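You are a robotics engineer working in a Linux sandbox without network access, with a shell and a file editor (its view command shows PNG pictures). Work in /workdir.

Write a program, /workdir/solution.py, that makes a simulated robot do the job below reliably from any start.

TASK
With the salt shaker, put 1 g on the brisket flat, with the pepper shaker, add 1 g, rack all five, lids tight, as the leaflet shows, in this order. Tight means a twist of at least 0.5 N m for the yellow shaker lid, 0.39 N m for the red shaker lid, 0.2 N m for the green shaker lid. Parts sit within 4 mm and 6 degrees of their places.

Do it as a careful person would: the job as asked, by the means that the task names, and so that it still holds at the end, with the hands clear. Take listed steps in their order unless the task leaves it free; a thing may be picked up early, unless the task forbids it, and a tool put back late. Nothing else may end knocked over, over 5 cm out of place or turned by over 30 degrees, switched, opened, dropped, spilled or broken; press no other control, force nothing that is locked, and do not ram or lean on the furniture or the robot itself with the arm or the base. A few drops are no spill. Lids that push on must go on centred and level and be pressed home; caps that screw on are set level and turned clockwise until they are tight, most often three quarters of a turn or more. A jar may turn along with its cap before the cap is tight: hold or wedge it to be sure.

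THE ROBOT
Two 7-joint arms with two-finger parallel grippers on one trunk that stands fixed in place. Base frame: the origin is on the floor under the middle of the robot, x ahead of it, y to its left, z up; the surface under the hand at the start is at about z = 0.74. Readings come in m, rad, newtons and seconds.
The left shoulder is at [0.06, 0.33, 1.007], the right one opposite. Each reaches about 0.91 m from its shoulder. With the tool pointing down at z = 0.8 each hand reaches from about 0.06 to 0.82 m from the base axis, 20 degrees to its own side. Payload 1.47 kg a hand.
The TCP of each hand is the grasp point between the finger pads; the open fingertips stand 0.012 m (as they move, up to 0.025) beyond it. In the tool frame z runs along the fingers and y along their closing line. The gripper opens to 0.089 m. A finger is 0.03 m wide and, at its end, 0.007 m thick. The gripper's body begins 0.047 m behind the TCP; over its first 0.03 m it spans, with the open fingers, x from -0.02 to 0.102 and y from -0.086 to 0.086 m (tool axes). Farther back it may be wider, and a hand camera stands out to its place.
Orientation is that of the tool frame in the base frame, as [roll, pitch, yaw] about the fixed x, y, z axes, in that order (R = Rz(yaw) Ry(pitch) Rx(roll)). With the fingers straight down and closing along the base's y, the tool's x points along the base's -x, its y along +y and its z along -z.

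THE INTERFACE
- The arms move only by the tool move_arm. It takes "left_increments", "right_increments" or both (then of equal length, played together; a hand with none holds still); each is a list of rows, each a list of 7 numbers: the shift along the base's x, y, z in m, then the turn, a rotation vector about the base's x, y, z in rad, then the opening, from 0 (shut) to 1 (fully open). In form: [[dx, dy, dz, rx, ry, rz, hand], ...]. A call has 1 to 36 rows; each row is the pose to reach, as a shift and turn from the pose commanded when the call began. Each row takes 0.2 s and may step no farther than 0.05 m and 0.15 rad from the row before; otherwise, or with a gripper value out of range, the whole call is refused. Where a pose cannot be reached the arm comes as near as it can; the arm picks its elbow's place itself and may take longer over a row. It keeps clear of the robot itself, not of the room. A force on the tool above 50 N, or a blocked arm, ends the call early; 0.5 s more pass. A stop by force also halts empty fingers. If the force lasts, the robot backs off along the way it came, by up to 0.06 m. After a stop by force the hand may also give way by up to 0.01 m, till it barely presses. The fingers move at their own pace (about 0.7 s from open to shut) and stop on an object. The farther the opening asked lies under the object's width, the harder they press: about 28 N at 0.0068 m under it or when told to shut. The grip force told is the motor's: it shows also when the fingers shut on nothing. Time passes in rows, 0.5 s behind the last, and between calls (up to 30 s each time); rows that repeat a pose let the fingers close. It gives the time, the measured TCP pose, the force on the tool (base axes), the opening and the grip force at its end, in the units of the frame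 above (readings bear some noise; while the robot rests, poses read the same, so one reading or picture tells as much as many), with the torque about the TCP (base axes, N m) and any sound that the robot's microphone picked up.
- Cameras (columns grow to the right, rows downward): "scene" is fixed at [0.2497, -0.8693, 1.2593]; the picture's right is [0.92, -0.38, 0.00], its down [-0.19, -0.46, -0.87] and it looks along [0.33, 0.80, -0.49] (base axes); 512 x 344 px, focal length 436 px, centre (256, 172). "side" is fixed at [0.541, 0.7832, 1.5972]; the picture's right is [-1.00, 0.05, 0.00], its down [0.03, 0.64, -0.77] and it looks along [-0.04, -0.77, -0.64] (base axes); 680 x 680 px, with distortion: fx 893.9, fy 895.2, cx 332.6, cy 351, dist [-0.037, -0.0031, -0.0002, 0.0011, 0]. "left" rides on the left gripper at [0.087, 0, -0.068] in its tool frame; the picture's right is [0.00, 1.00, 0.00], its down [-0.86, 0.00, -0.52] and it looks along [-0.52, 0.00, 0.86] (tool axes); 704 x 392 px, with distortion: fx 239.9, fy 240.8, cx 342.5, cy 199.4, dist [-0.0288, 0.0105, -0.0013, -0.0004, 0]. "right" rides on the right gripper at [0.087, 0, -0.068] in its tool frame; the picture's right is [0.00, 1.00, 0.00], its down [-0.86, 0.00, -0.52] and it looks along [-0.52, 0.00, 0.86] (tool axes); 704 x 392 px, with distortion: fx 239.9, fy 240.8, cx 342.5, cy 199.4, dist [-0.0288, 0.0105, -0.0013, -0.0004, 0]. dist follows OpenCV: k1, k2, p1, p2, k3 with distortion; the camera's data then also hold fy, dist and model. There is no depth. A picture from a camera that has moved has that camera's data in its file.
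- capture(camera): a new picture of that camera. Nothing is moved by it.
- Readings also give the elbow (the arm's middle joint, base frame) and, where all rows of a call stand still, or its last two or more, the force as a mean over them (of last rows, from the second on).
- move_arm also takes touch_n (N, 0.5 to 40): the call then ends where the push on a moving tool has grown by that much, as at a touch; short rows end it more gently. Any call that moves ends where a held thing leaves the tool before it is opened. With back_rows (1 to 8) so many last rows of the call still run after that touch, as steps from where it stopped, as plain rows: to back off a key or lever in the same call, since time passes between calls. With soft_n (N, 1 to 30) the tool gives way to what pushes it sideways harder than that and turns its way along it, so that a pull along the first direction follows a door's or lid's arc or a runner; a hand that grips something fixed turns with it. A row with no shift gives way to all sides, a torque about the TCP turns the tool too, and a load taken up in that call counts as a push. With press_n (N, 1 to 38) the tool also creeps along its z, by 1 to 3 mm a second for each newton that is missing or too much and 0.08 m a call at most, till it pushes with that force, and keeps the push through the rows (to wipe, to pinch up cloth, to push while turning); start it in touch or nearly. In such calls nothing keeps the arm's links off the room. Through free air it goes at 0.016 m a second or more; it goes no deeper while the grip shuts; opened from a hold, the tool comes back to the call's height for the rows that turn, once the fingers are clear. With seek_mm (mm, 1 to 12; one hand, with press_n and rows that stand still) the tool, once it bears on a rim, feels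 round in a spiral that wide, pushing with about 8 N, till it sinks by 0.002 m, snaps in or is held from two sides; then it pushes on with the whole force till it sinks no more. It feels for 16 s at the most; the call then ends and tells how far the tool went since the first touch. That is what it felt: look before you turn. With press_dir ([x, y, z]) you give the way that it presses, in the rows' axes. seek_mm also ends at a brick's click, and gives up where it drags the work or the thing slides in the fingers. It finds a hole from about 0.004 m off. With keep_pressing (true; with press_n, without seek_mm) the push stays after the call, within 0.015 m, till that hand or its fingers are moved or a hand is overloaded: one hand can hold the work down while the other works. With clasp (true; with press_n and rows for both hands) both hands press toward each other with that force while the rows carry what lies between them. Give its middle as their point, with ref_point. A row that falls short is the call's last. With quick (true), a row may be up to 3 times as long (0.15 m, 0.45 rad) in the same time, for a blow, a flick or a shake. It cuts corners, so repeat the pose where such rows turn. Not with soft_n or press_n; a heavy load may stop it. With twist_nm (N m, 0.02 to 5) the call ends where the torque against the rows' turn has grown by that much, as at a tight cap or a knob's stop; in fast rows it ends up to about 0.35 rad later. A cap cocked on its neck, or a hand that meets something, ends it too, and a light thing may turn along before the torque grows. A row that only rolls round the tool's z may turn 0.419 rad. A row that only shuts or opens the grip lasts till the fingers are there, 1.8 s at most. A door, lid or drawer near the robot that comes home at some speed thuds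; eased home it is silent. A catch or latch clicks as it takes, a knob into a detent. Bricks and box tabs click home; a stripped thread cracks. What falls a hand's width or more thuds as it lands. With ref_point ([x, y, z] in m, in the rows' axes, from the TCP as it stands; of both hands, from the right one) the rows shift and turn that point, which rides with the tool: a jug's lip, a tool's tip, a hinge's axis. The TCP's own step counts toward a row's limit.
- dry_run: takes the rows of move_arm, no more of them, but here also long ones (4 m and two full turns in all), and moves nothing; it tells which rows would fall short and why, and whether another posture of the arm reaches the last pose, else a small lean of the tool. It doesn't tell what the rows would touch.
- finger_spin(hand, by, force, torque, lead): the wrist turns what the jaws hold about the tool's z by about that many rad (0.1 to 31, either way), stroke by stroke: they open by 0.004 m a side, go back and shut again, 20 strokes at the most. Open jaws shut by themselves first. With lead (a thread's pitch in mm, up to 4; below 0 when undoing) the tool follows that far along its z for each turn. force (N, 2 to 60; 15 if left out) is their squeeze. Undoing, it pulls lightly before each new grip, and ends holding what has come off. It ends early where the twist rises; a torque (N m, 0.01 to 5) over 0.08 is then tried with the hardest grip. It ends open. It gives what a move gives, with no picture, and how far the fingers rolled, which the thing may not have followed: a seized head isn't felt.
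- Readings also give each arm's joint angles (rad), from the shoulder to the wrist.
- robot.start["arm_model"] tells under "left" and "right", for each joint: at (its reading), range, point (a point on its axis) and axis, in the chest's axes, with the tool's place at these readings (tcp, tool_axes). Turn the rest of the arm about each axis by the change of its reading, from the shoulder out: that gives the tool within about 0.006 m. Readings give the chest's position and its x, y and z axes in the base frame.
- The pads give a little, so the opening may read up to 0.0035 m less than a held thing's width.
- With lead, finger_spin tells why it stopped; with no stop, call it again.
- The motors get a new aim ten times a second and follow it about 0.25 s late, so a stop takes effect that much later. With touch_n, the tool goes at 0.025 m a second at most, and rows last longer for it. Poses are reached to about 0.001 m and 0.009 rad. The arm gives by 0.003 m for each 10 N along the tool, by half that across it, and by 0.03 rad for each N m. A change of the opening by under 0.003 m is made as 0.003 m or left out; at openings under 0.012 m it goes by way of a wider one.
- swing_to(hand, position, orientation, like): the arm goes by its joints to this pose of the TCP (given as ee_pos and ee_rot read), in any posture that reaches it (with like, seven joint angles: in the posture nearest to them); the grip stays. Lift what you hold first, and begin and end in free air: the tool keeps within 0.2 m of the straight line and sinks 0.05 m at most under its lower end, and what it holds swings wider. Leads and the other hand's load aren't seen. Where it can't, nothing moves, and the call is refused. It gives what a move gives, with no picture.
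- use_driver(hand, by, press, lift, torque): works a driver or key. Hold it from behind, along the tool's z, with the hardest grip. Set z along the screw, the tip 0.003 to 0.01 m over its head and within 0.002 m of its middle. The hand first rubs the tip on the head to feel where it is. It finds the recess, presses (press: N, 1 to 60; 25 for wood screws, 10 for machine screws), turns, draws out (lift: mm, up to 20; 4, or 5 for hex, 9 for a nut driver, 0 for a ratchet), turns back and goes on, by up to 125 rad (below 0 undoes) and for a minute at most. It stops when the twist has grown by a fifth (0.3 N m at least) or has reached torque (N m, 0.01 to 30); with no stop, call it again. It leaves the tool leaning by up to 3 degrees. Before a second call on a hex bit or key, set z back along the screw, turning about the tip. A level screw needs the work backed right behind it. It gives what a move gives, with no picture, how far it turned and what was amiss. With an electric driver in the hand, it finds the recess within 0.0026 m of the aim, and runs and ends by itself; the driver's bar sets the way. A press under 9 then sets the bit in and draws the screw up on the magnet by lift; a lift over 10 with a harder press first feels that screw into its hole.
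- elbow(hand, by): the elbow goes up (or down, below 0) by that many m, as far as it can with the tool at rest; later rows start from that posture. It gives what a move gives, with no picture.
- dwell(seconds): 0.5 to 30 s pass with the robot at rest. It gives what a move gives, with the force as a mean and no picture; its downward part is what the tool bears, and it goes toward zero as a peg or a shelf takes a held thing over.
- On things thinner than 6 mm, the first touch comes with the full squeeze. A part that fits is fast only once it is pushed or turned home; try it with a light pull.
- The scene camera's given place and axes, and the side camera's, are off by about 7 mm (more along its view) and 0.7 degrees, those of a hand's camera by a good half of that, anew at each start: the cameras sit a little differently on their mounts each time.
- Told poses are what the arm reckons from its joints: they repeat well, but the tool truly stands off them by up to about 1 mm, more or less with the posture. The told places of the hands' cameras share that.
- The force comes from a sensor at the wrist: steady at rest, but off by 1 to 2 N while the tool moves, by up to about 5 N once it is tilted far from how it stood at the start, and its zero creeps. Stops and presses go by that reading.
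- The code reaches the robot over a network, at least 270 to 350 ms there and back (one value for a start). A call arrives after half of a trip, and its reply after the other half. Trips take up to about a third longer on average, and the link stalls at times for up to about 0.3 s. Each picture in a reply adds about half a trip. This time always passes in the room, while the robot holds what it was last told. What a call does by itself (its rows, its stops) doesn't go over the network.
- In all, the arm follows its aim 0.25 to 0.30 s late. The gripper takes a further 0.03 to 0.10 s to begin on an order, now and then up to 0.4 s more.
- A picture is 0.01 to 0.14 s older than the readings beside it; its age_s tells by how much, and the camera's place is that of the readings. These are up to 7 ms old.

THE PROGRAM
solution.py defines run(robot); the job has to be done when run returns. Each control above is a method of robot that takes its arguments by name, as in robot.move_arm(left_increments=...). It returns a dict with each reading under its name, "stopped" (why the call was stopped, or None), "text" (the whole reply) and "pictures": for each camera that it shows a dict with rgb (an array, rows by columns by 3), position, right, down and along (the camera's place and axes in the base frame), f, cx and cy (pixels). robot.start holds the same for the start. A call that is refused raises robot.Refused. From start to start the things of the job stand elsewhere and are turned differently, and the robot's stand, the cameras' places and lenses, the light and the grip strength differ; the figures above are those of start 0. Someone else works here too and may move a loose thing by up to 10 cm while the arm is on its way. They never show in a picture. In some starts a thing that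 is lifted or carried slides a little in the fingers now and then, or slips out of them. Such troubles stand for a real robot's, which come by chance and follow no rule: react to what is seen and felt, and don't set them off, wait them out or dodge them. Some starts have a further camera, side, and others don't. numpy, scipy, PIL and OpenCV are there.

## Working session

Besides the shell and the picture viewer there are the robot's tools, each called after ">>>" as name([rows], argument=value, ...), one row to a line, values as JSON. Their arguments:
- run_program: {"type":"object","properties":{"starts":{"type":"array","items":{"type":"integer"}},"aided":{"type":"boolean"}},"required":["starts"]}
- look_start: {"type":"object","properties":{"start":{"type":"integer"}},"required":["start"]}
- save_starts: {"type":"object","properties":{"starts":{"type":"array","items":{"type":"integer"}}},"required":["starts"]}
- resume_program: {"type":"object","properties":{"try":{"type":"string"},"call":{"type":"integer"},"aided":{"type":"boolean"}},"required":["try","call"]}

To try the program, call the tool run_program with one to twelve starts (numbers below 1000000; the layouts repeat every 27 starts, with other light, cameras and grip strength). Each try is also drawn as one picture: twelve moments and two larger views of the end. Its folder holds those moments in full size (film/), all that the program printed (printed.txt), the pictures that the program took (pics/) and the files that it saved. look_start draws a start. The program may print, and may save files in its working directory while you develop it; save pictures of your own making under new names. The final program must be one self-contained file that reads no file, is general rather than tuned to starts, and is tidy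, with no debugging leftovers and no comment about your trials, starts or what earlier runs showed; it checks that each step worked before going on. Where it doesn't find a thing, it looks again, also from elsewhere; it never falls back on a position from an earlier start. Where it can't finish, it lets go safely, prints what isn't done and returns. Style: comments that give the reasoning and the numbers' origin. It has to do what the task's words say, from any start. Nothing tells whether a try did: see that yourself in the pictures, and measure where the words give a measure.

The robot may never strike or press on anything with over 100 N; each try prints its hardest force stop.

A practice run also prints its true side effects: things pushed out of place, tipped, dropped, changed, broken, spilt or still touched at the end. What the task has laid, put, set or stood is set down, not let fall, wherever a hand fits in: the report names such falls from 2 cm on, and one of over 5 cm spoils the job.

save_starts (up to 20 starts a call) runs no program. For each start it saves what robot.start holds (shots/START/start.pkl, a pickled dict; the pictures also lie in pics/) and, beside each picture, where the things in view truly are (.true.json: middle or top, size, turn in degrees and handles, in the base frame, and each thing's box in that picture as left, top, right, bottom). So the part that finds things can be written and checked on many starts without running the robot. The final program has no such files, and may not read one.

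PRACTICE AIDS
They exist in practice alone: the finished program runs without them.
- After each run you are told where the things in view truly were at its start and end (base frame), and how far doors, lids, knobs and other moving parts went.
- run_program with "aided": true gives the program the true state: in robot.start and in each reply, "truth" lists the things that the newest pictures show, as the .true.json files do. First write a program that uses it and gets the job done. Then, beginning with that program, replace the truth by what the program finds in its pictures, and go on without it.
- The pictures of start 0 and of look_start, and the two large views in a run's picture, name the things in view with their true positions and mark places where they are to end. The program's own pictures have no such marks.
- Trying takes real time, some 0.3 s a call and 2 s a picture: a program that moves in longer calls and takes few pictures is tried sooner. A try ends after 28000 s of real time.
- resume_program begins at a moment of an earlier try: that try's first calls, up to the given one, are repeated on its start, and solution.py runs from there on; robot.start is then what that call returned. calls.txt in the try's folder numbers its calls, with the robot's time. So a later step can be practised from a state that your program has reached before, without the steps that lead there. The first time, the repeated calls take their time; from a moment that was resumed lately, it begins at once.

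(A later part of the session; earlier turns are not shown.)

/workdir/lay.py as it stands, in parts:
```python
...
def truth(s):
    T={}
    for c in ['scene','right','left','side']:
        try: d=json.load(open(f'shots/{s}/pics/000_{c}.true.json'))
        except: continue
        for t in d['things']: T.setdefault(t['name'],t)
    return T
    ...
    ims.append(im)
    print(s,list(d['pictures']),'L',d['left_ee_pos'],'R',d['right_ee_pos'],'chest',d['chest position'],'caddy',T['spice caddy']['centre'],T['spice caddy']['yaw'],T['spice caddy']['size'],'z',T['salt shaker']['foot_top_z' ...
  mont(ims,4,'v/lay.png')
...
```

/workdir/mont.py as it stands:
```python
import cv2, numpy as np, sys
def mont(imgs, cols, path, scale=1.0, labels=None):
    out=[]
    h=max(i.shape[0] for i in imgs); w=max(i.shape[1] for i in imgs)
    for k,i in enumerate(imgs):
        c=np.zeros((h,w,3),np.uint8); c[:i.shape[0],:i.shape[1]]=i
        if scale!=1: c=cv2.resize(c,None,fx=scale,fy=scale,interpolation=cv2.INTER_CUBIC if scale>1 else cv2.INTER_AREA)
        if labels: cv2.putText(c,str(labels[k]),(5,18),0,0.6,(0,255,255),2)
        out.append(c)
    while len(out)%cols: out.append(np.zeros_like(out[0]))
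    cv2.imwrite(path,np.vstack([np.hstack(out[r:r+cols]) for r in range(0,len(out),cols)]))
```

```bash
mkdir -p /workdir/src; cd /workdir/src; cat > p0_head.py <<'E'
"""Season the brisket with salt and pepper, then rack and cap the five shakers.

The leaflet's order is kept: three jars into the rings of their colours, their
lids screwed on, two tins into their rings, their lids pressed on.  Everything
is found with the hand cameras.  Lengths are in m, in the base frame.
"""
from dataclasses import dataclass

import cv2
import numpy as np
from scipy import ndimage
from scipy.optimize import least_squares, linear_sum_assignment
from scipy.spatial.transform import Rotation

HANDS = ("left", "right")
UP = np.array([0.0, 0.0, 1.0])
BENCH = 0.74

# Parts go by their colour.  Sizes are measured on the parts themselves.
JARS = ("green", "red", "yellow")
TINS = ("black", "white")
COLOURS = JARS + TINS
SPICE = {"green": "thyme", "red": "paprika", "yellow": "garlic", "black": "pepper", "white": "salt"}
LID_HEIGHT = 0.017
CADDY_FLOOR = BENCH + 0.012
RING_TOP = BENCH + 0.034
RING_WALL = 0.004
CADDY_HALF = np.array([0.112, 0.075])
RINGS = {"yellow": (-0.074, 0.0355), "red": (0.0, 0.0355), "green": (0.074, 0.0355),
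         "white": (-0.041, -0.0355), "black": (0.041, -0.0355)}
RING_BORE = {c: 0.024 if c in JARS else 0.027 for c in COLOURS}


@dataclass(eq=False)
class Part:
    """A shaker or a lid: an upright cylinder, located by the middle of its top face."""
    kind: str
    colour: str
    top: np.ndarray = None
    done: bool = False

    @property
    def name(self):
        return f"{self.colour} lid" if self.kind == "lid" else f"{SPICE[self.colour]} shaker"

    @property
    def height(self):
        return LID_HEIGHT if self.kind == "lid" else 0.100 if self.colour in JARS else 0.095

    @property
    def radius(self):
        return (0.023 if self.colour in JARS else 0.026) + (0.001 if self.kind == "lid" else 0.0)

    @property
    def top_radius(self):
        return self.radius if self.kind == "lid" else 0.0205 if self.colour in JARS else 0.0245


class Trouble(Exception):
    """A step did not work; the message says what was seen or felt."""


def turn(rotvec):
    return Rotation.from_rotvec(rotvec).as_matrix()


def rotvec_of(matrix):
    return Rotation.from_matrix(matrix).as_rotvec()


def unit(v):
    return v / np.maximum(np.linalg.norm(v, axis=-1, keepdims=True), 1e-12)


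def heading(azimuth):
    return np.array([np.cos(azimuth), np.sin(azimuth), 0.0])


def wrap(angle):
    return (angle + np.pi) % (2 * np.pi) - np.pi


def spokes(count, axis=UP):
    """Unit vectors evenly spread round an axis."""
    first = unit(np.cross([0.0, 1.0, 0.0] if abs(axis[1]) < 0.9 else UP, axis))
    angles = np.arange(count)[:, None] * 2 * np.pi / count
    return np.cos(angles) * first + np.sin(angles) * np.cross(axis, first)


def ring_centre(caddy, colour):
    """Middle of a ring's mouth for a caddy at (x, y, yaw)."""
    along, across = RINGS[colour]
    return (np.array([caddy[0], caddy[1], RING_TOP]) + along * heading(caddy[2])
            + across * heading(caddy[2] + np.pi / 2))


# ---------------------------------------------------------------- the hand's shape

FULL_OPEN = 0.0888
CAMERA_IN_TOOL = np.array([0.087, 0.0, -0.068])
CAMERA_AXES = np.array([[0.0, -0.8555, -0.5178], [1.0, 0.0, 0.0], [0.0, -0.5178, 0.8555]])


def fingertip(width):
    """How far the tips stand beyond the TCP: they swing on 55 mm links (12 mm open, 25 mm shut)."""
    return np.sqrt(0.055 ** 2 - (width / 2 - 0.009) ** 2) - 0.030


def finger_boxes(width):
    """Boxes (low corner, high corner; tool frame) round the finger on the +y side."""
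    tip, face = fingertip(width), width / 2
    return [((-0.015, face, tip - 0.020), (0.015, face + 0.008, tip)),
            ((-0.015, face, tip - 0.036), (0.015, face + 0.013, tip - 0.020)),
            ((-0.016, face, tip - 0.048), (0.016, face + 0.024, tip - 0.036)),
            ((-0.016, face, tip - 0.060), (0.016, face + 0.034, tip - 0.048)),
            ((-0.016, 0.030, -0.100), (0.016, face + 0.042, tip - 0.060))]


def box_points(low, high, step):
    """Points on the faces of a box."""
    axes = [np.linspace(a, b, int(np.ceil((b - a) / step)) + 1) for a, b in zip(low, high)]
    grid = np.stack(np.meshgrid(*axes, indexing="ij"), -1).reshape(-1, 3)
    return grid[(np.isclose(grid, low) | np.isclose(grid, high)).any(1)]


E
cat > p1_vision.py <<'E'
# ---------------------------------------------------------------- pictures

# Each picture is balanced so that the bench takes this colour; that removes the
# camera's cast and exposure.
WOOD = np.array([175.0, 130.0, 82.0])
# Channel mixes that are high on a part and low on wood and on the caddy.  They are
# linear, so blur does not shift their edges.
MIX = {"red": (1.0, -1.0, 0.0), "green": (-1.0, 1.0, 0.0), "yellow": (0.0, 1.0, -1.0),
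       "white": (-0.5, 0.0, 1.0), "black": (-0.7, 0.0, 0.0)}


def shade_of(rgb):
    """Name of each balanced colour: one of COLOURS, or '' for wood and the like."""
    r, g, b = np.moveaxis(np.asarray(rgb, float) + 1.0, -1, 0)
    grey = (b > 0.68 * r) & (b < 1.6 * r) & (g < 1.25 * r)
    return np.select([(g > 1.2 * r) & (g > 1.2 * b), (g < 0.5 * r) & (r > 45),
                      (b < 0.42 * g) & (g > 0.68 * r) & (r > 55), grey & (r < 95), grey],
                     ["green", "red", "yellow", "black", "white"], "")


class View:
    """One picture of a hand camera, with the geometry to go between pixels and space."""

    def __init__(self, picture, hand, opening, gains=None):
        self.hand = hand
        self.told_place = np.array(picture["position"], float)
        self.told_axes = Rotation.from_matrix(
            np.column_stack([picture[k] for k in ("right", "down", "along")])).as_matrix()
        self.tool_axes = self.told_axes @ CAMERA_AXES.T
        self.tcp = self.told_place - self.tool_axes @ CAMERA_IN_TOOL
        self.focal = np.array([picture["f"], picture.get("fy", picture["f"])])
        self.middle = np.array([picture["cx"], picture["cy"]])
        self.dist = np.array(picture.get("dist", np.zeros(5)), float)
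        self.mount(np.zeros(6))
        raw = picture["rgb"].astype(np.float32)
        self.open = self._unhidden(raw.shape[:2], opening)
        self.gains = self._wood_gains(raw, gains)
        self.rgb = raw * self.gains.astype(np.float32)
        self.mixes = {c: self.rgb @ np.float32(m) for c, m in MIX.items()}

    def mount(self, error):
        """Allow for the camera's seat on its mount: a shift and a turn in its own axes."""
        self.place = self.told_place + self.told_axes @ error[:3]
        self.axes = self.told_axes @ turn(error[3:])

    def _unhidden(self, shape, opening):
        """Pixels off the picture's border and off the fingers, with room for the mount's error."""
        mask = np.zeros(shape, np.uint8)
        mask[3:-3, 3:-3] = 1
        for low, high in finger_boxes(opening)[:4]:
            for side in (1, -1):
                corners = box_points(low, high, 1.0) * (1, side, 1)
                hull = cv2.convexHull(self.pixels(self.tcp + corners @ self.tool_axes.T).astype(np.int32))
                cv2.fillConvexPoly(mask, hull, 0)
                cv2.polylines(mask, [hull], True, 0, 16)
        return mask > 0

    def _wood_gains(self, raw, earlier):
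        sample = raw[::4, ::4][self.open[::4, ::4]] + 1.0
        r, g, b = sample.T
        woody = (r > 70) & (r < 250) & (g > 0.58 * r) & (g < 0.92 * r) & (b > 0.42 * g) & (b < 0.80 * g)
        if woody.mean() < 0.12 and earlier is not None:
            return earlier
        return WOOD / np.median(sample[woody] if woody.any() else sample, axis=0)

    def pixels(self, points):
        local = (points - self.place) @ self.axes
        depth = np.maximum(local[..., 2], 1e-3)
        x, y = local[..., 0] / depth, local[..., 1] / depth
        k1, k2, p1, p2, k3 = self.dist
        r2 = np.minimum(x * x + y * y, 4.0)
        radial = 1 + r2 * (k1 + r2 * (k2 + r2 * k3))
        bent = np.stack([x * radial + 2 * p1 * x * y + p2 * (r2 + 2 * x * x),
                         y * radial + p1 * (r2 + 2 * y * y) + 2 * p2 * x * y], -1)
        return np.clip(bent * self.focal + self.middle, -9999, 9999)

    def on_plane(self, pixel, z):
        """Where the ray of a pixel meets the level plane at height z."""
        matrix = np.array([[self.focal[0], 0, self.middle[0]], [0, self.focal[1], self.middle[1]], [0, 0, 1]])
        x, y = cv2.undistortPoints(np.array([[pixel]], float), matrix, self.dist)[0, 0]
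        ray = self.axes @ (x, y, 1.0)
        return self.place + ray * (z - self.place[2]) / ray[2]

    def sample(self, image, pixels):
        """Values of an image at a row or grid of pixels; 0 outside the picture."""
        grid = np.float32(pixels if pixels.ndim == 3 else pixels[None])
        values = cv2.remap(image, grid[..., 0], grid[..., 1], cv2.INTER_LINEAR)
        return values if pixels.ndim == 3 else values[0]

    def shows(self, pixels):
        return self.sample(self.open.view(np.uint8), pixels) > 0

    def colours(self, points):
        """Balanced colours at those of the points that are in view."""
        pixels = self.pixels(points)
        return self.sample(self.rgb, pixels)[self.shows(pixels)]

    def edges(self, points, outward, colour, reach):
        """Look across an outline, `reach` pixels to both sides, for where the colour ends.

        Gives the edge pixels, the normals there, and which points were in view and had an edge.
        """
        start = self.pixels(points)
        along = self.pixels(points + 1e-3 * np.cross(outward[1], outward[0])) - start
        normal = unit(along[:, ::-1] * (1, -1))
        normal *= np.sign(np.sum(normal * (self.pixels(points + 1e-3 * outward[0]) - start), 1))[:, None]
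        steps = np.arange(-reach - 2.0, reach + 2.01, 0.25)
        profile = self.sample(self.mixes[colour], start[:, None] + steps[:, None] * normal[:, None])
        fall = -4 * ndimage.gaussian_filter1d(profile, 3.0, axis=1, order=1, mode="nearest")[:, 7:-7]
        steps = steps[7:-7]
        best = np.clip(np.argmax(fall * np.exp(-0.25 * (steps / reach) ** 2), 1), 1, len(steps) - 2)
        rows = np.arange(len(best))
        before, peak, after = (fall[rows, best + k] for k in (-1, 0, 1))
        bend = np.minimum(before - 2 * peak + after, -1e-6)
        offset = steps[best] + 0.25 * np.clip(0.5 * (before - after) / bend, -2, 2)
        visible = self.shows(start)
        # 3.5 grey levels a pixel is above the wood's grain and the camera's noise.
        found = visible & (peak > 3.5) & (np.abs(offset) < reach)
        return start + offset[:, None] * normal, normal, visible, found


def fit_outline(view, outline, guess, scale, reaches=(5.0, 3.0, 2.0)):
    """Move an outline onto the edges in a picture.

    `outline(values)` gives a list of (points, (outward, axis), colour); `scale` is the
    likely error of each value.  Gives the values, the share of the visible outline that
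    lies on an edge, and the share that is visible.
    """
    guess = np.array(guess, float)
    scale = np.broadcast_to(scale, guess.shape)
    values = guess.copy()
    for reach in reaches:
        pieces = outline(values, values)
        edge, normal, visible, found = (np.concatenate(a) for a in
                                        zip(*[view.edges(*piece, reach) for piece in pieces]))
        if found.sum() < 8:
            return guess, 0.0, visible.mean()
        shape = values.copy()

        def misfit(v):
            points = np.concatenate([piece[0] for piece in outline(v, shape)])
            return np.sum((view.pixels(points) - edge) * normal, 1)[found]

        error = misfit(values)
        slope = np.column_stack([(misfit(values + 0.01 * s) - error) / 0.01 for s in np.diag(scale)])
        drift, step = (values - guess) / scale, np.zeros(len(values))
        for tolerance in (reach / 2, reach / 3, reach / 4, reach / 5):
            weight = 1 / (1 + ((error + slope @ step) / tolerance) ** 2) ** 2
            step = -np.linalg.solve(slope.T @ (slope * weight[:, None]) + np.eye(len(step)),
                                    slope.T @ (error * weight) + drift)
        values = values + step * scale
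    return values, np.sum(np.abs(misfit(values)) < 0.9) / max(visible.sum(), 1), visible.mean()


def part_outline(view, part, top, axis, seen_as):
    """Outline of a lid or of a shaker's sieve.  `seen_as` settles which side faces the camera."""
    outward = spokes(48, axis)
    points = top + part.top_radius * outward
    if part.kind == "shaker":
        return [(points, (outward, axis), "white")]
    # A lid's wall has the colour of its top, so on the near side its foot is the edge that shows.
    near = outward @ (view.place - seen_as) > part.radius
    return [(points - near[:, None] * LID_HEIGHT * axis, (outward, axis), part.colour)]


def fit_upright(view, part, top, reaches=(5.0, 3.0, 2.0)):
    """Refine the top of an upright part whose height is known."""
    def outline(xy, shape):
        return part_outline(view, part, np.append(xy, top[2]), UP, np.append(shape, top[2]))

    xy, match, visible = fit_outline(view, outline, top[:2], 0.01, reaches)
    return np.append(xy, top[2]), match, visible


def fit_caddy(view, caddy, colours, reaches=(4.0, 2.5, 1.5)):
    """Refine the caddy's (x, y, yaw) on the rims of these rings."""
    outward = spokes(36)

    def outline(values, shape):
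        pieces = []
        for colour in colours:
            # Only where no wall shows is a rim's edge clean: outside on the far half, inside on the near.
            far = (outward @ (view.place - ring_centre(shape, colour)) < RING_BORE[colour])[:, None]
            points = ring_centre(values, colour) + (RING_BORE[colour] + far * RING_WALL) * outward
            pieces.append((points, (np.where(far, outward, -outward), UP), colour))
        return pieces

    return fit_outline(view, outline, caddy, (0.01, 0.01, 0.1), reaches)


class Grid:
    """A level raster over the bench."""

    def __init__(self, low, high, step):
        self.low, self.step = np.array(low, float), step
        axes = [np.arange(a, b, step) for a, b in zip(low, high)]
        self.xy = np.stack(np.meshgrid(*axes, indexing="ij"), -1)

    def at(self, z):
        return np.dstack([self.xy, np.full(self.xy.shape[:2], z)])

    def cells(self, points):
        index = np.rint((points[..., :2] - self.low) / self.step).astype(int)
        index = np.clip(index, 0, np.array(self.xy.shape[:2]) - 1)
        return index[..., 0], index[..., 1]


def round_spots(image, grid, radius, count):
    """Places in a top view where a patch of high values ends in a circle of this radius."""
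    smooth = cv2.GaussianBlur(image, (0, 0), 0.8)
    gx, gy = np.gradient(smooth)
    size = np.hypot(gx, gy) + 4.0
    half = int(radius / grid.step) + 3
    dx, dy = np.mgrid[-half:half + 1, -half:half + 1].astype(np.float32)
    distance = np.hypot(dx, dy) + 1e-6
    band = np.exp(-0.5 * (distance - radius / grid.step) ** 2)
    band /= band.sum() * distance
    score = -cv2.filter2D(gx / size, -1, band * dx) - cv2.filter2D(gy / size, -1, band * dy)
    peaks = np.argwhere((score == cv2.dilate(score, np.ones((9, 9), np.uint8))) & (score > 0.2))
    peaks = peaks[np.argsort(-score[tuple(peaks.T)])[:count]]
    return grid.xy[tuple(peaks.T)]


def disc_points(top, radius, axis=UP):
    return top + np.concatenate([spokes(int(6 + 40 * k), axis) * radius * k for k in np.linspace(0.1, 0.85, 7)])


def face_matches(view, part, top, axis=UP):
    """Is there the plain coloured face of this lid, or a pale sieve with its holes?"""
    colours = view.colours(disc_points(top, part.top_radius, axis))
    if len(colours) < 60:
        return False
    bright = colours.sum(1)
    dark, light = np.percentile(bright, (8, 80))
    if part.kind == "lid":
        return np.mean(shade_of(colours) == part.colour) > 0.85 and light - dark < 0.15 * light + 25
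    plate = np.median(colours[bright >= np.median(bright)], axis=0)
    return shade_of(plate) == "white" and light - dark > 0.12 * light


def sightings(view, grid):
    """All lids and sieves that a picture shows, as (part with its top, weight).

    A sieve's colour only tells jar from tin here; the label is read later.
    """
    found = []
    for z, parts in ((BENCH + LID_HEIGHT, [Part("lid", c) for c in COLOURS]),
                     (BENCH + 0.100, [Part("shaker", JARS[0])]), (BENCH + 0.095, [Part("shaker", TINS[0])])):
        pixels = view.pixels(grid.at(z))
        for part in parts:
            lid = part.kind == "lid"
            image = view.sample(view.mixes[part.colour if lid else "white"], pixels)
            for xy in round_spots(image, grid, part.top_radius, 8):
                if not face_matches(view, part, np.append(xy, z)):
                    continue
                top, match, visible = fit_upright(view, part, np.append(xy, z))
                if match > 0.6 and visible > 0.75 and face_matches(view, part, top):
                    found.append((Part(part.kind, part.colour, top), match * visible))
    return found


def caddy_sighting(view, grid, colours):
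    """The caddy's (x, y, yaw) and the fit's weight, from any two of these rings; None if unseen."""
    pixels = view.pixels(grid.at(RING_TOP))
    spots = {c: round_spots(view.sample(view.mixes[c], pixels), grid, RING_BORE[c] + RING_WALL, 4) for c in colours}
    guesses = []
    for i, first in enumerate(colours):
        for second in colours[:i]:
            model = np.subtract(RINGS[second], RINGS[first])
            for a in spots[first]:
                for b in spots[second]:
                    if abs(np.linalg.norm(b - a) - np.linalg.norm(model)) > 0.007:
                        continue
                    yaw = np.arctan2(*(b - a)[::-1]) - np.arctan2(*model[::-1])
                    guess = np.append(a - ring_centre((0, 0, yaw), first)[:2], yaw)
                    if all(np.abs(wrap(guess - g) * (1, 1, 0.1)).max() > 0.008 for g in guesses):
                        guesses.append(guess)
    fits = [fit_caddy(view, guess, colours) for guess in guesses]
    fits = [(caddy, match * visible) for caddy, match, visible in fits if match > 0.6 and visible > 0.6]
    return max(fits, key=lambda fit: fit[1], default=None)


def label_votes(view, top, others):
    """How much of each colour a shaker's label shows to this camera, by COLOURS."""
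    towards = unit((view.place - top) * (1, 1, 0))
    facing = [d for d in spokes(36) if d @ towards > 0.6]
    # All labels cover the band from 40 to 60 mm over the foot.
    points = np.array([(*(top[:2] + 0.024 * d[:2]), z) for d in facing for z in BENCH + np.linspace(0.04, 0.06, 5)])
    slant = np.linalg.norm((view.place - top)[:2]) / (view.place[2] - top[2])
    if slant < 0.3:
        return np.zeros(len(COLOURS))
    shades = shade_of(view.colours(points[~hidden_by(view, points, others)]))
    return np.array([np.sum(shades == c) for c in COLOURS]) / len(points)


def hidden_by(view, points, tops, radius=0.028):
    """Which points lie behind upright shakers with these tops."""
    hidden = np.zeros(len(points), bool)
    for top in tops:
        for z in np.linspace(top[2] - 0.09, top[2], 7):
            share = (z - points[:, 2]) / (view.place[2] - points[:, 2])
            crossing = points + share[:, None] * (view.place - points)
            hidden |= (share > 0) & (np.linalg.norm(crossing[:, :2] - top[:2], axis=1) < radius)
    return hidden


E
cat > ../dev/t_vis.py <<'E'
import sys,json,glob,time,os
sys.path.insert(0,'/workdir'); os.chdir('/workdir')
exec(open('src/p0_head.py').read()+open('src/p1_vision.py').read())
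from lay import truth
from mont import mont
def load(f,opening=FULL_OPEN):
    d=json.load(open(f[:-4]+'.json')); d['rgb']=cv2.imread(f)[...,::-1].copy()
    v=View(d,'left' if 'left' in f else 'right',opening); v.name=f; return v
def true_parts(s):
    T=truth(s%27); out={}
    for c in COLOURS:
        out['lid',c]=np.array(T[c+' shaker lid']['centre'][:2]); out['shaker',c]=np.array(T[SPICE[c]+' shaker']['centre'][:2])
    t=T['spice caddy']; out['caddy']=np.array([*t['centre'][:2],np.radians(t['yaw'])]); out['meat']=np.array(T['brisket flat']['centre'][:2])
    return out
if __name__=='__main__':
    grid=Grid((0.25,-0.65),(1.0,0.55),0.002)
    for s in (0,2,5,14):
        TP=true_parts(s)
        for f in sorted(glob.glob(f'runs/010_start{s}/pics/*t.png')):
            v=load(f); t0=time.time(); S=sightings(v,grid); cs=caddy_sighting(v,grid,JARS+('white',)); dt=time.time()-t0
            out=[]
            for p,w in S:
                keys=[k for k in TP if k[0]==p.kind and (k[1]==p.colour if p.kind=='lid' else True)]
                k=min(keys,key=lambda k:np.linalg.norm(TP[k]-p.top[:2])); e=np.linalg.norm(TP[k]-p.top[:2])*1000
                tag=(p.colour[0]+'L') if p.kind=='lid' else k[1][0]+('j' if p.colour in JARS else 't')
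                out.append(f'{tag}:{e:.0f}/{w:.2f}')
            print(s,f[-13:-4],f'{dt:.1f}s',' '.join(out),'| C',None if cs is None else (np.round(wrap(cs[0]-TP['caddy'])*(1000,1000,57.3)).tolist(),round(float(cs[1]),2)))
E
python3 ../dev/t_vis.py
```

```text
0 /000_left 1.7s  | C None
0 000_right 1.4s rL:12/0.73 yL:14/0.75 bL:9/1.00 wL:7/0.94 bt:6/1.00 wt:5/1.00 gt:25/0.62 | C ([7.0, 3.0, -0.0], 0.82)
0 /004_left 1.4s gL:8/0.60 wL:3/0.67 gj:4/1.00 rj:6/0.69 rt:64/0.52 | C None
0 /006_left 1.4s rj:4/0.79 rt:64/0.62 | C ([-5.0, 2.0, 1.0], 0.72)
0 /008_left 1.4s rL:6/0.60 rj:5/1.00 yj:2/1.00 gj:5/1.00 wt:4/0.85 bt:4/0.88 rt:108/1.00 | C ([-6.0, 1.0, 1.0], 0.63)
0 /011_left 1.4s gj:4/1.00 | C None
0 /014_left 1.4s gL:4/0.81 wL:4/0.69 yj:3/0.65 gj:4/0.81 wt:4/0.92 bt:4/0.90 | C None
0 018_right 1.4s gL:4/0.67 bL:3/0.75 wL:1/0.81 rj:2/0.67 | C ([-2.0, -1.0, 1.0], 0.96)
0 020_right 1.4s gL:3/0.62 bL:272/0.90 bL:1/0.81 rj:1/0.75 gj:1/0.98 bt:2/0.81 | C ([-2.0, -0.0, 0.0], 0.99)
0 022_right 1.3s bL:2/1.00 wL:2/1.00 yj:2/0.92 gj:3/0.69 rj:3/0.71 | C ([-3.0, -2.0, 0.0], 0.98)
0 025_right 1.4s gL:6/1.00 yL:7/0.75 bL:8/1.00 wL:7/0.96 rj:5/0.58 yj:5/0.54 wt:5/0.79 bt:6/0.73 | C ([-1.0, 5.0, 1.0], 0.67)
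0 028_right 1.3s bt:2/0.79 wt:3/0.96 | C ([4.0, -2.0, 0.0], 0.87)
2 /000_left 1.4s gL:7/0.94 rL:5/0.60 rL:266/0.60 yL:4/0.60 gj:7/0.79 yj:6/0.98 rj:5/1.00 bt:8/0.81 wt:8/0.88 rt:16/0.60 | C None
2 000_right 1.4s wL:5/0.60 wt:4/1.00 bt:5/1.00 | C ([-3.0, -0.0, 1.0], 0.78)
2 /004_left 1.4s gL:11/0.69 yj:10/0.94 bt:9/0.85 | C ([-8.0, 8.0, 1.0], 0.75)
2 /006_left 1.5s gL:10/0.67 rj:11/1.00 yj:9/1.00 yt:123/0.98 | C ([-5.0, 9.0, 1.0], 0.87)
2 /009_left 1.4s gL:9/0.62 bL:6/0.77 wL:7/0.83 gj:4/1.00 yj:8/1.00 rj:11/0.85 | C ([-7.0, 8.0, 1.0], 0.85)
2 /011_left 1.4s gL:9/0.65 rL:246/0.60 yL:8/0.67 bL:8/1.00 rj:7/0.83 | C None
2 /014_left 1.4s gL:6/0.90 wL:6/0.62 yj:5/0.98 yt:113/0.94 wt:5/0.94 | C None
2 017_right 1.4s gL:9/1.00 yL:12/0.83 wt:3/1.00 bt:7/0.98 | C ([6.0, 3.0, 1.0], 0.65)
2 020_right 1.4s gL:4/0.92 yL:6/0.69 bL:4/1.00 wt:2/1.00 | C ([4.0, -2.0, 1.0], 0.67)
2 022_right 1.4s gL:7/0.92 rL:7/0.69 bL:6/1.00 wL:4/1.00 bt:1/1.00 | C ([6.0, -2.0, 0.0], 0.81)
2 025_right 1.4s gL:5/1.00 yL:5/0.71 wt:5/1.00 rt:16/0.62 | C ([2.0, -6.0, 0.0], 0.63)
2 028_right 1.3s wt:3/1.00 | C ([1.0, 3.0, 0.0], 0.8)
5 /000_left 1.4s gL:1/1.00 rL:3/0.81 wL:3/0.67 rj:5/0.65 bt:3/1.00 wt:4/1.00 | C None
5 000_right 1.4s wL:8/0.52 rj:6/0.69 yj:7/1.00 gj:8/0.77 bt:7/1.00 wt:8/1.00 | C ([11.0, -5.0, -0.0], 0.88)
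5 /004_left 1.4s rL:6/0.62 yL:8/0.79 bL:5/1.00 wL:7/0.62 yj:15/0.77 bt:11/0.96 | C None
5 /006_left 1.4s gL:5/0.92 rL:3/0.73 yL:5/0.67 wt:11/0.92 | C ([-1.0, -9.0, 0.0], 0.65)
5 /009_left 1.4s gL:5/1.00 rL:3/0.65 yL:4/0.69 bL:2/1.00 wL:2/1.00 wt:5/1.00 | C ([1.0, -6.0, 0.0], 0.76)
5 /011_left 1.4s gL:4/1.00 rL:4/0.65 bL:4/1.00 wL:4/1.00 | C None
5 /014_left 1.4s gL:6/0.98 rL:4/0.62 yL:4/0.67 bL:3/1.00 wL:3/0.69 rj:1/0.79 wj:82/0.62 bt:0/0.98 wt:3/1.00 | C None
5 018_right 1.4s gL:9/0.60 wL:4/0.73 rj:1/0.71 bt:1/0.81 wt:1/0.77 wt:92/0.94 | C ([-4.0, -1.0, 0.0], 0.85)
5 020_right 1.4s gL:6/0.60 bL:234/0.90 bL:3/0.73 wL:2/0.75 yj:2/0.77 gj:5/0.75 rj:2/0.65 wt:3/0.98 | C ([-3.0, 2.0, 1.0], 0.96)
5 022_right 1.3s bL:6/0.67 yj:3/1.00 rj:4/0.94 bt:3/0.98 wt:5/0.62 | C ([-6.0, 3.0, 1.0], 0.91)
5 025_right 1.4s gL:6/1.00 yL:5/0.65 wL:5/0.81 yj:3/0.67 rj:4/0.67 wt:5/0.77 bt:4/1.00 wt:93/0.79 | C ([2.0, 4.0, 0.0], 0.92)
5 028_right 1.3s rj:4/0.98 | C ([-3.0, -6.0, 1.0], 0.88)
14 /000_left 1.4s gL:3/0.79 yL:3/0.65 bL:3/1.00 bt:3/1.00 gt:14/0.67 rt:132/0.85 | C ([-0.0, 0.0, 1.0], 0.96)
14 000_right 1.4s wL:6/0.71 yj:8/0.96 wt:4/0.81 bt:7/0.92 | C ([4.0, -2.0, 0.0], 0.98)
14 /004_left 1.3s gL:3/0.75 wL:4/0.60 wj:88/0.62 | C ([2.0, -4.0, 1.0], 0.77)
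14 /006_left 1.3s gL:2/0.65 | C ([0.0, -4.0, 0.0], 0.94)
14 /009_left 1.3s gL:2/0.73 yL:2/0.81 wL:1/1.00 bt:2/1.00 wt:4/1.00 | C ([0.0, -3.0, 1.0], 0.89)
14 /011_left 1.4s gL:3/0.67 yL:2/0.65 bL:3/1.00 wL:3/0.81 | C None
14 /014_left 1.4s gL:5/0.67 rL:5/0.81 yL:5/0.77 wL:4/0.69 wt:2/0.85 rt:119/0.69 | C ([4.0, -1.0, 1.0], 0.89)
14 017_right 1.4s gL:4/1.00 wL:5/0.75 | C ([1.0, 3.0, 0.0], 0.99)
14 020_right 1.3s gL:2/0.60 yL:2/0.67 rj:1/0.65 | C ([1.0, 4.0, 1.0], 0.93)
14 023_right 1.4s bL:2/0.94 wL:3/0.65 rj:2/1.00 yj:2/0.67 bt:2/0.71 wt:4/0.62 | C ([-2.0, 5.0, 0.0], 0.81)
14 025_right 1.3s gL:6/0.98 wL:6/0.77 yj:5/0.92 gj:6/0.60 yt:15/0.65 wt:8/0.67 bt:6/0.81 | C ([3.0, 4.0, 1.0], 0.87)
14 028_right 1.3s  | C ([0.0, -1.0, 0.0], 0.83)
```

```bash
cd /workdir; ls; ls dev src runs; nproc; free -g; wc -l src/* dev/*.py
```

```text
dev
lay.py
mont.py
pics
runs
shots
solution.py
src
start0
v
vv.py
dev:
base.py
e1.py
e2.py
e3.py
e4.py
g1.py
k1.py
t_vis.py
vis0.py

runs:
003_start1
004_start0
005_start0
006_start0
007_start0
008_start0
009_start0
010_start0
010_start14
010_start2
010_start5
011_start14
012_start14
013_start14

src:
p0_head.py
p1_vision.py
2
               total        used        free      shared  buff/cache   available
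Mem:               3           0           3           0           0           3
Swap:              0           0           0
  125 src/p0_head.py
  306 src/p1_vision.py
  122 dev/base.py
   21 dev/e1.py
    8 dev/e2.py
    9 dev/e3.py
   16 dev/e4.py
   11 dev/g1.py
   10 dev/k1.py
   27 dev/t_vis.py
   37 dev/vis0.py
  692 total
```

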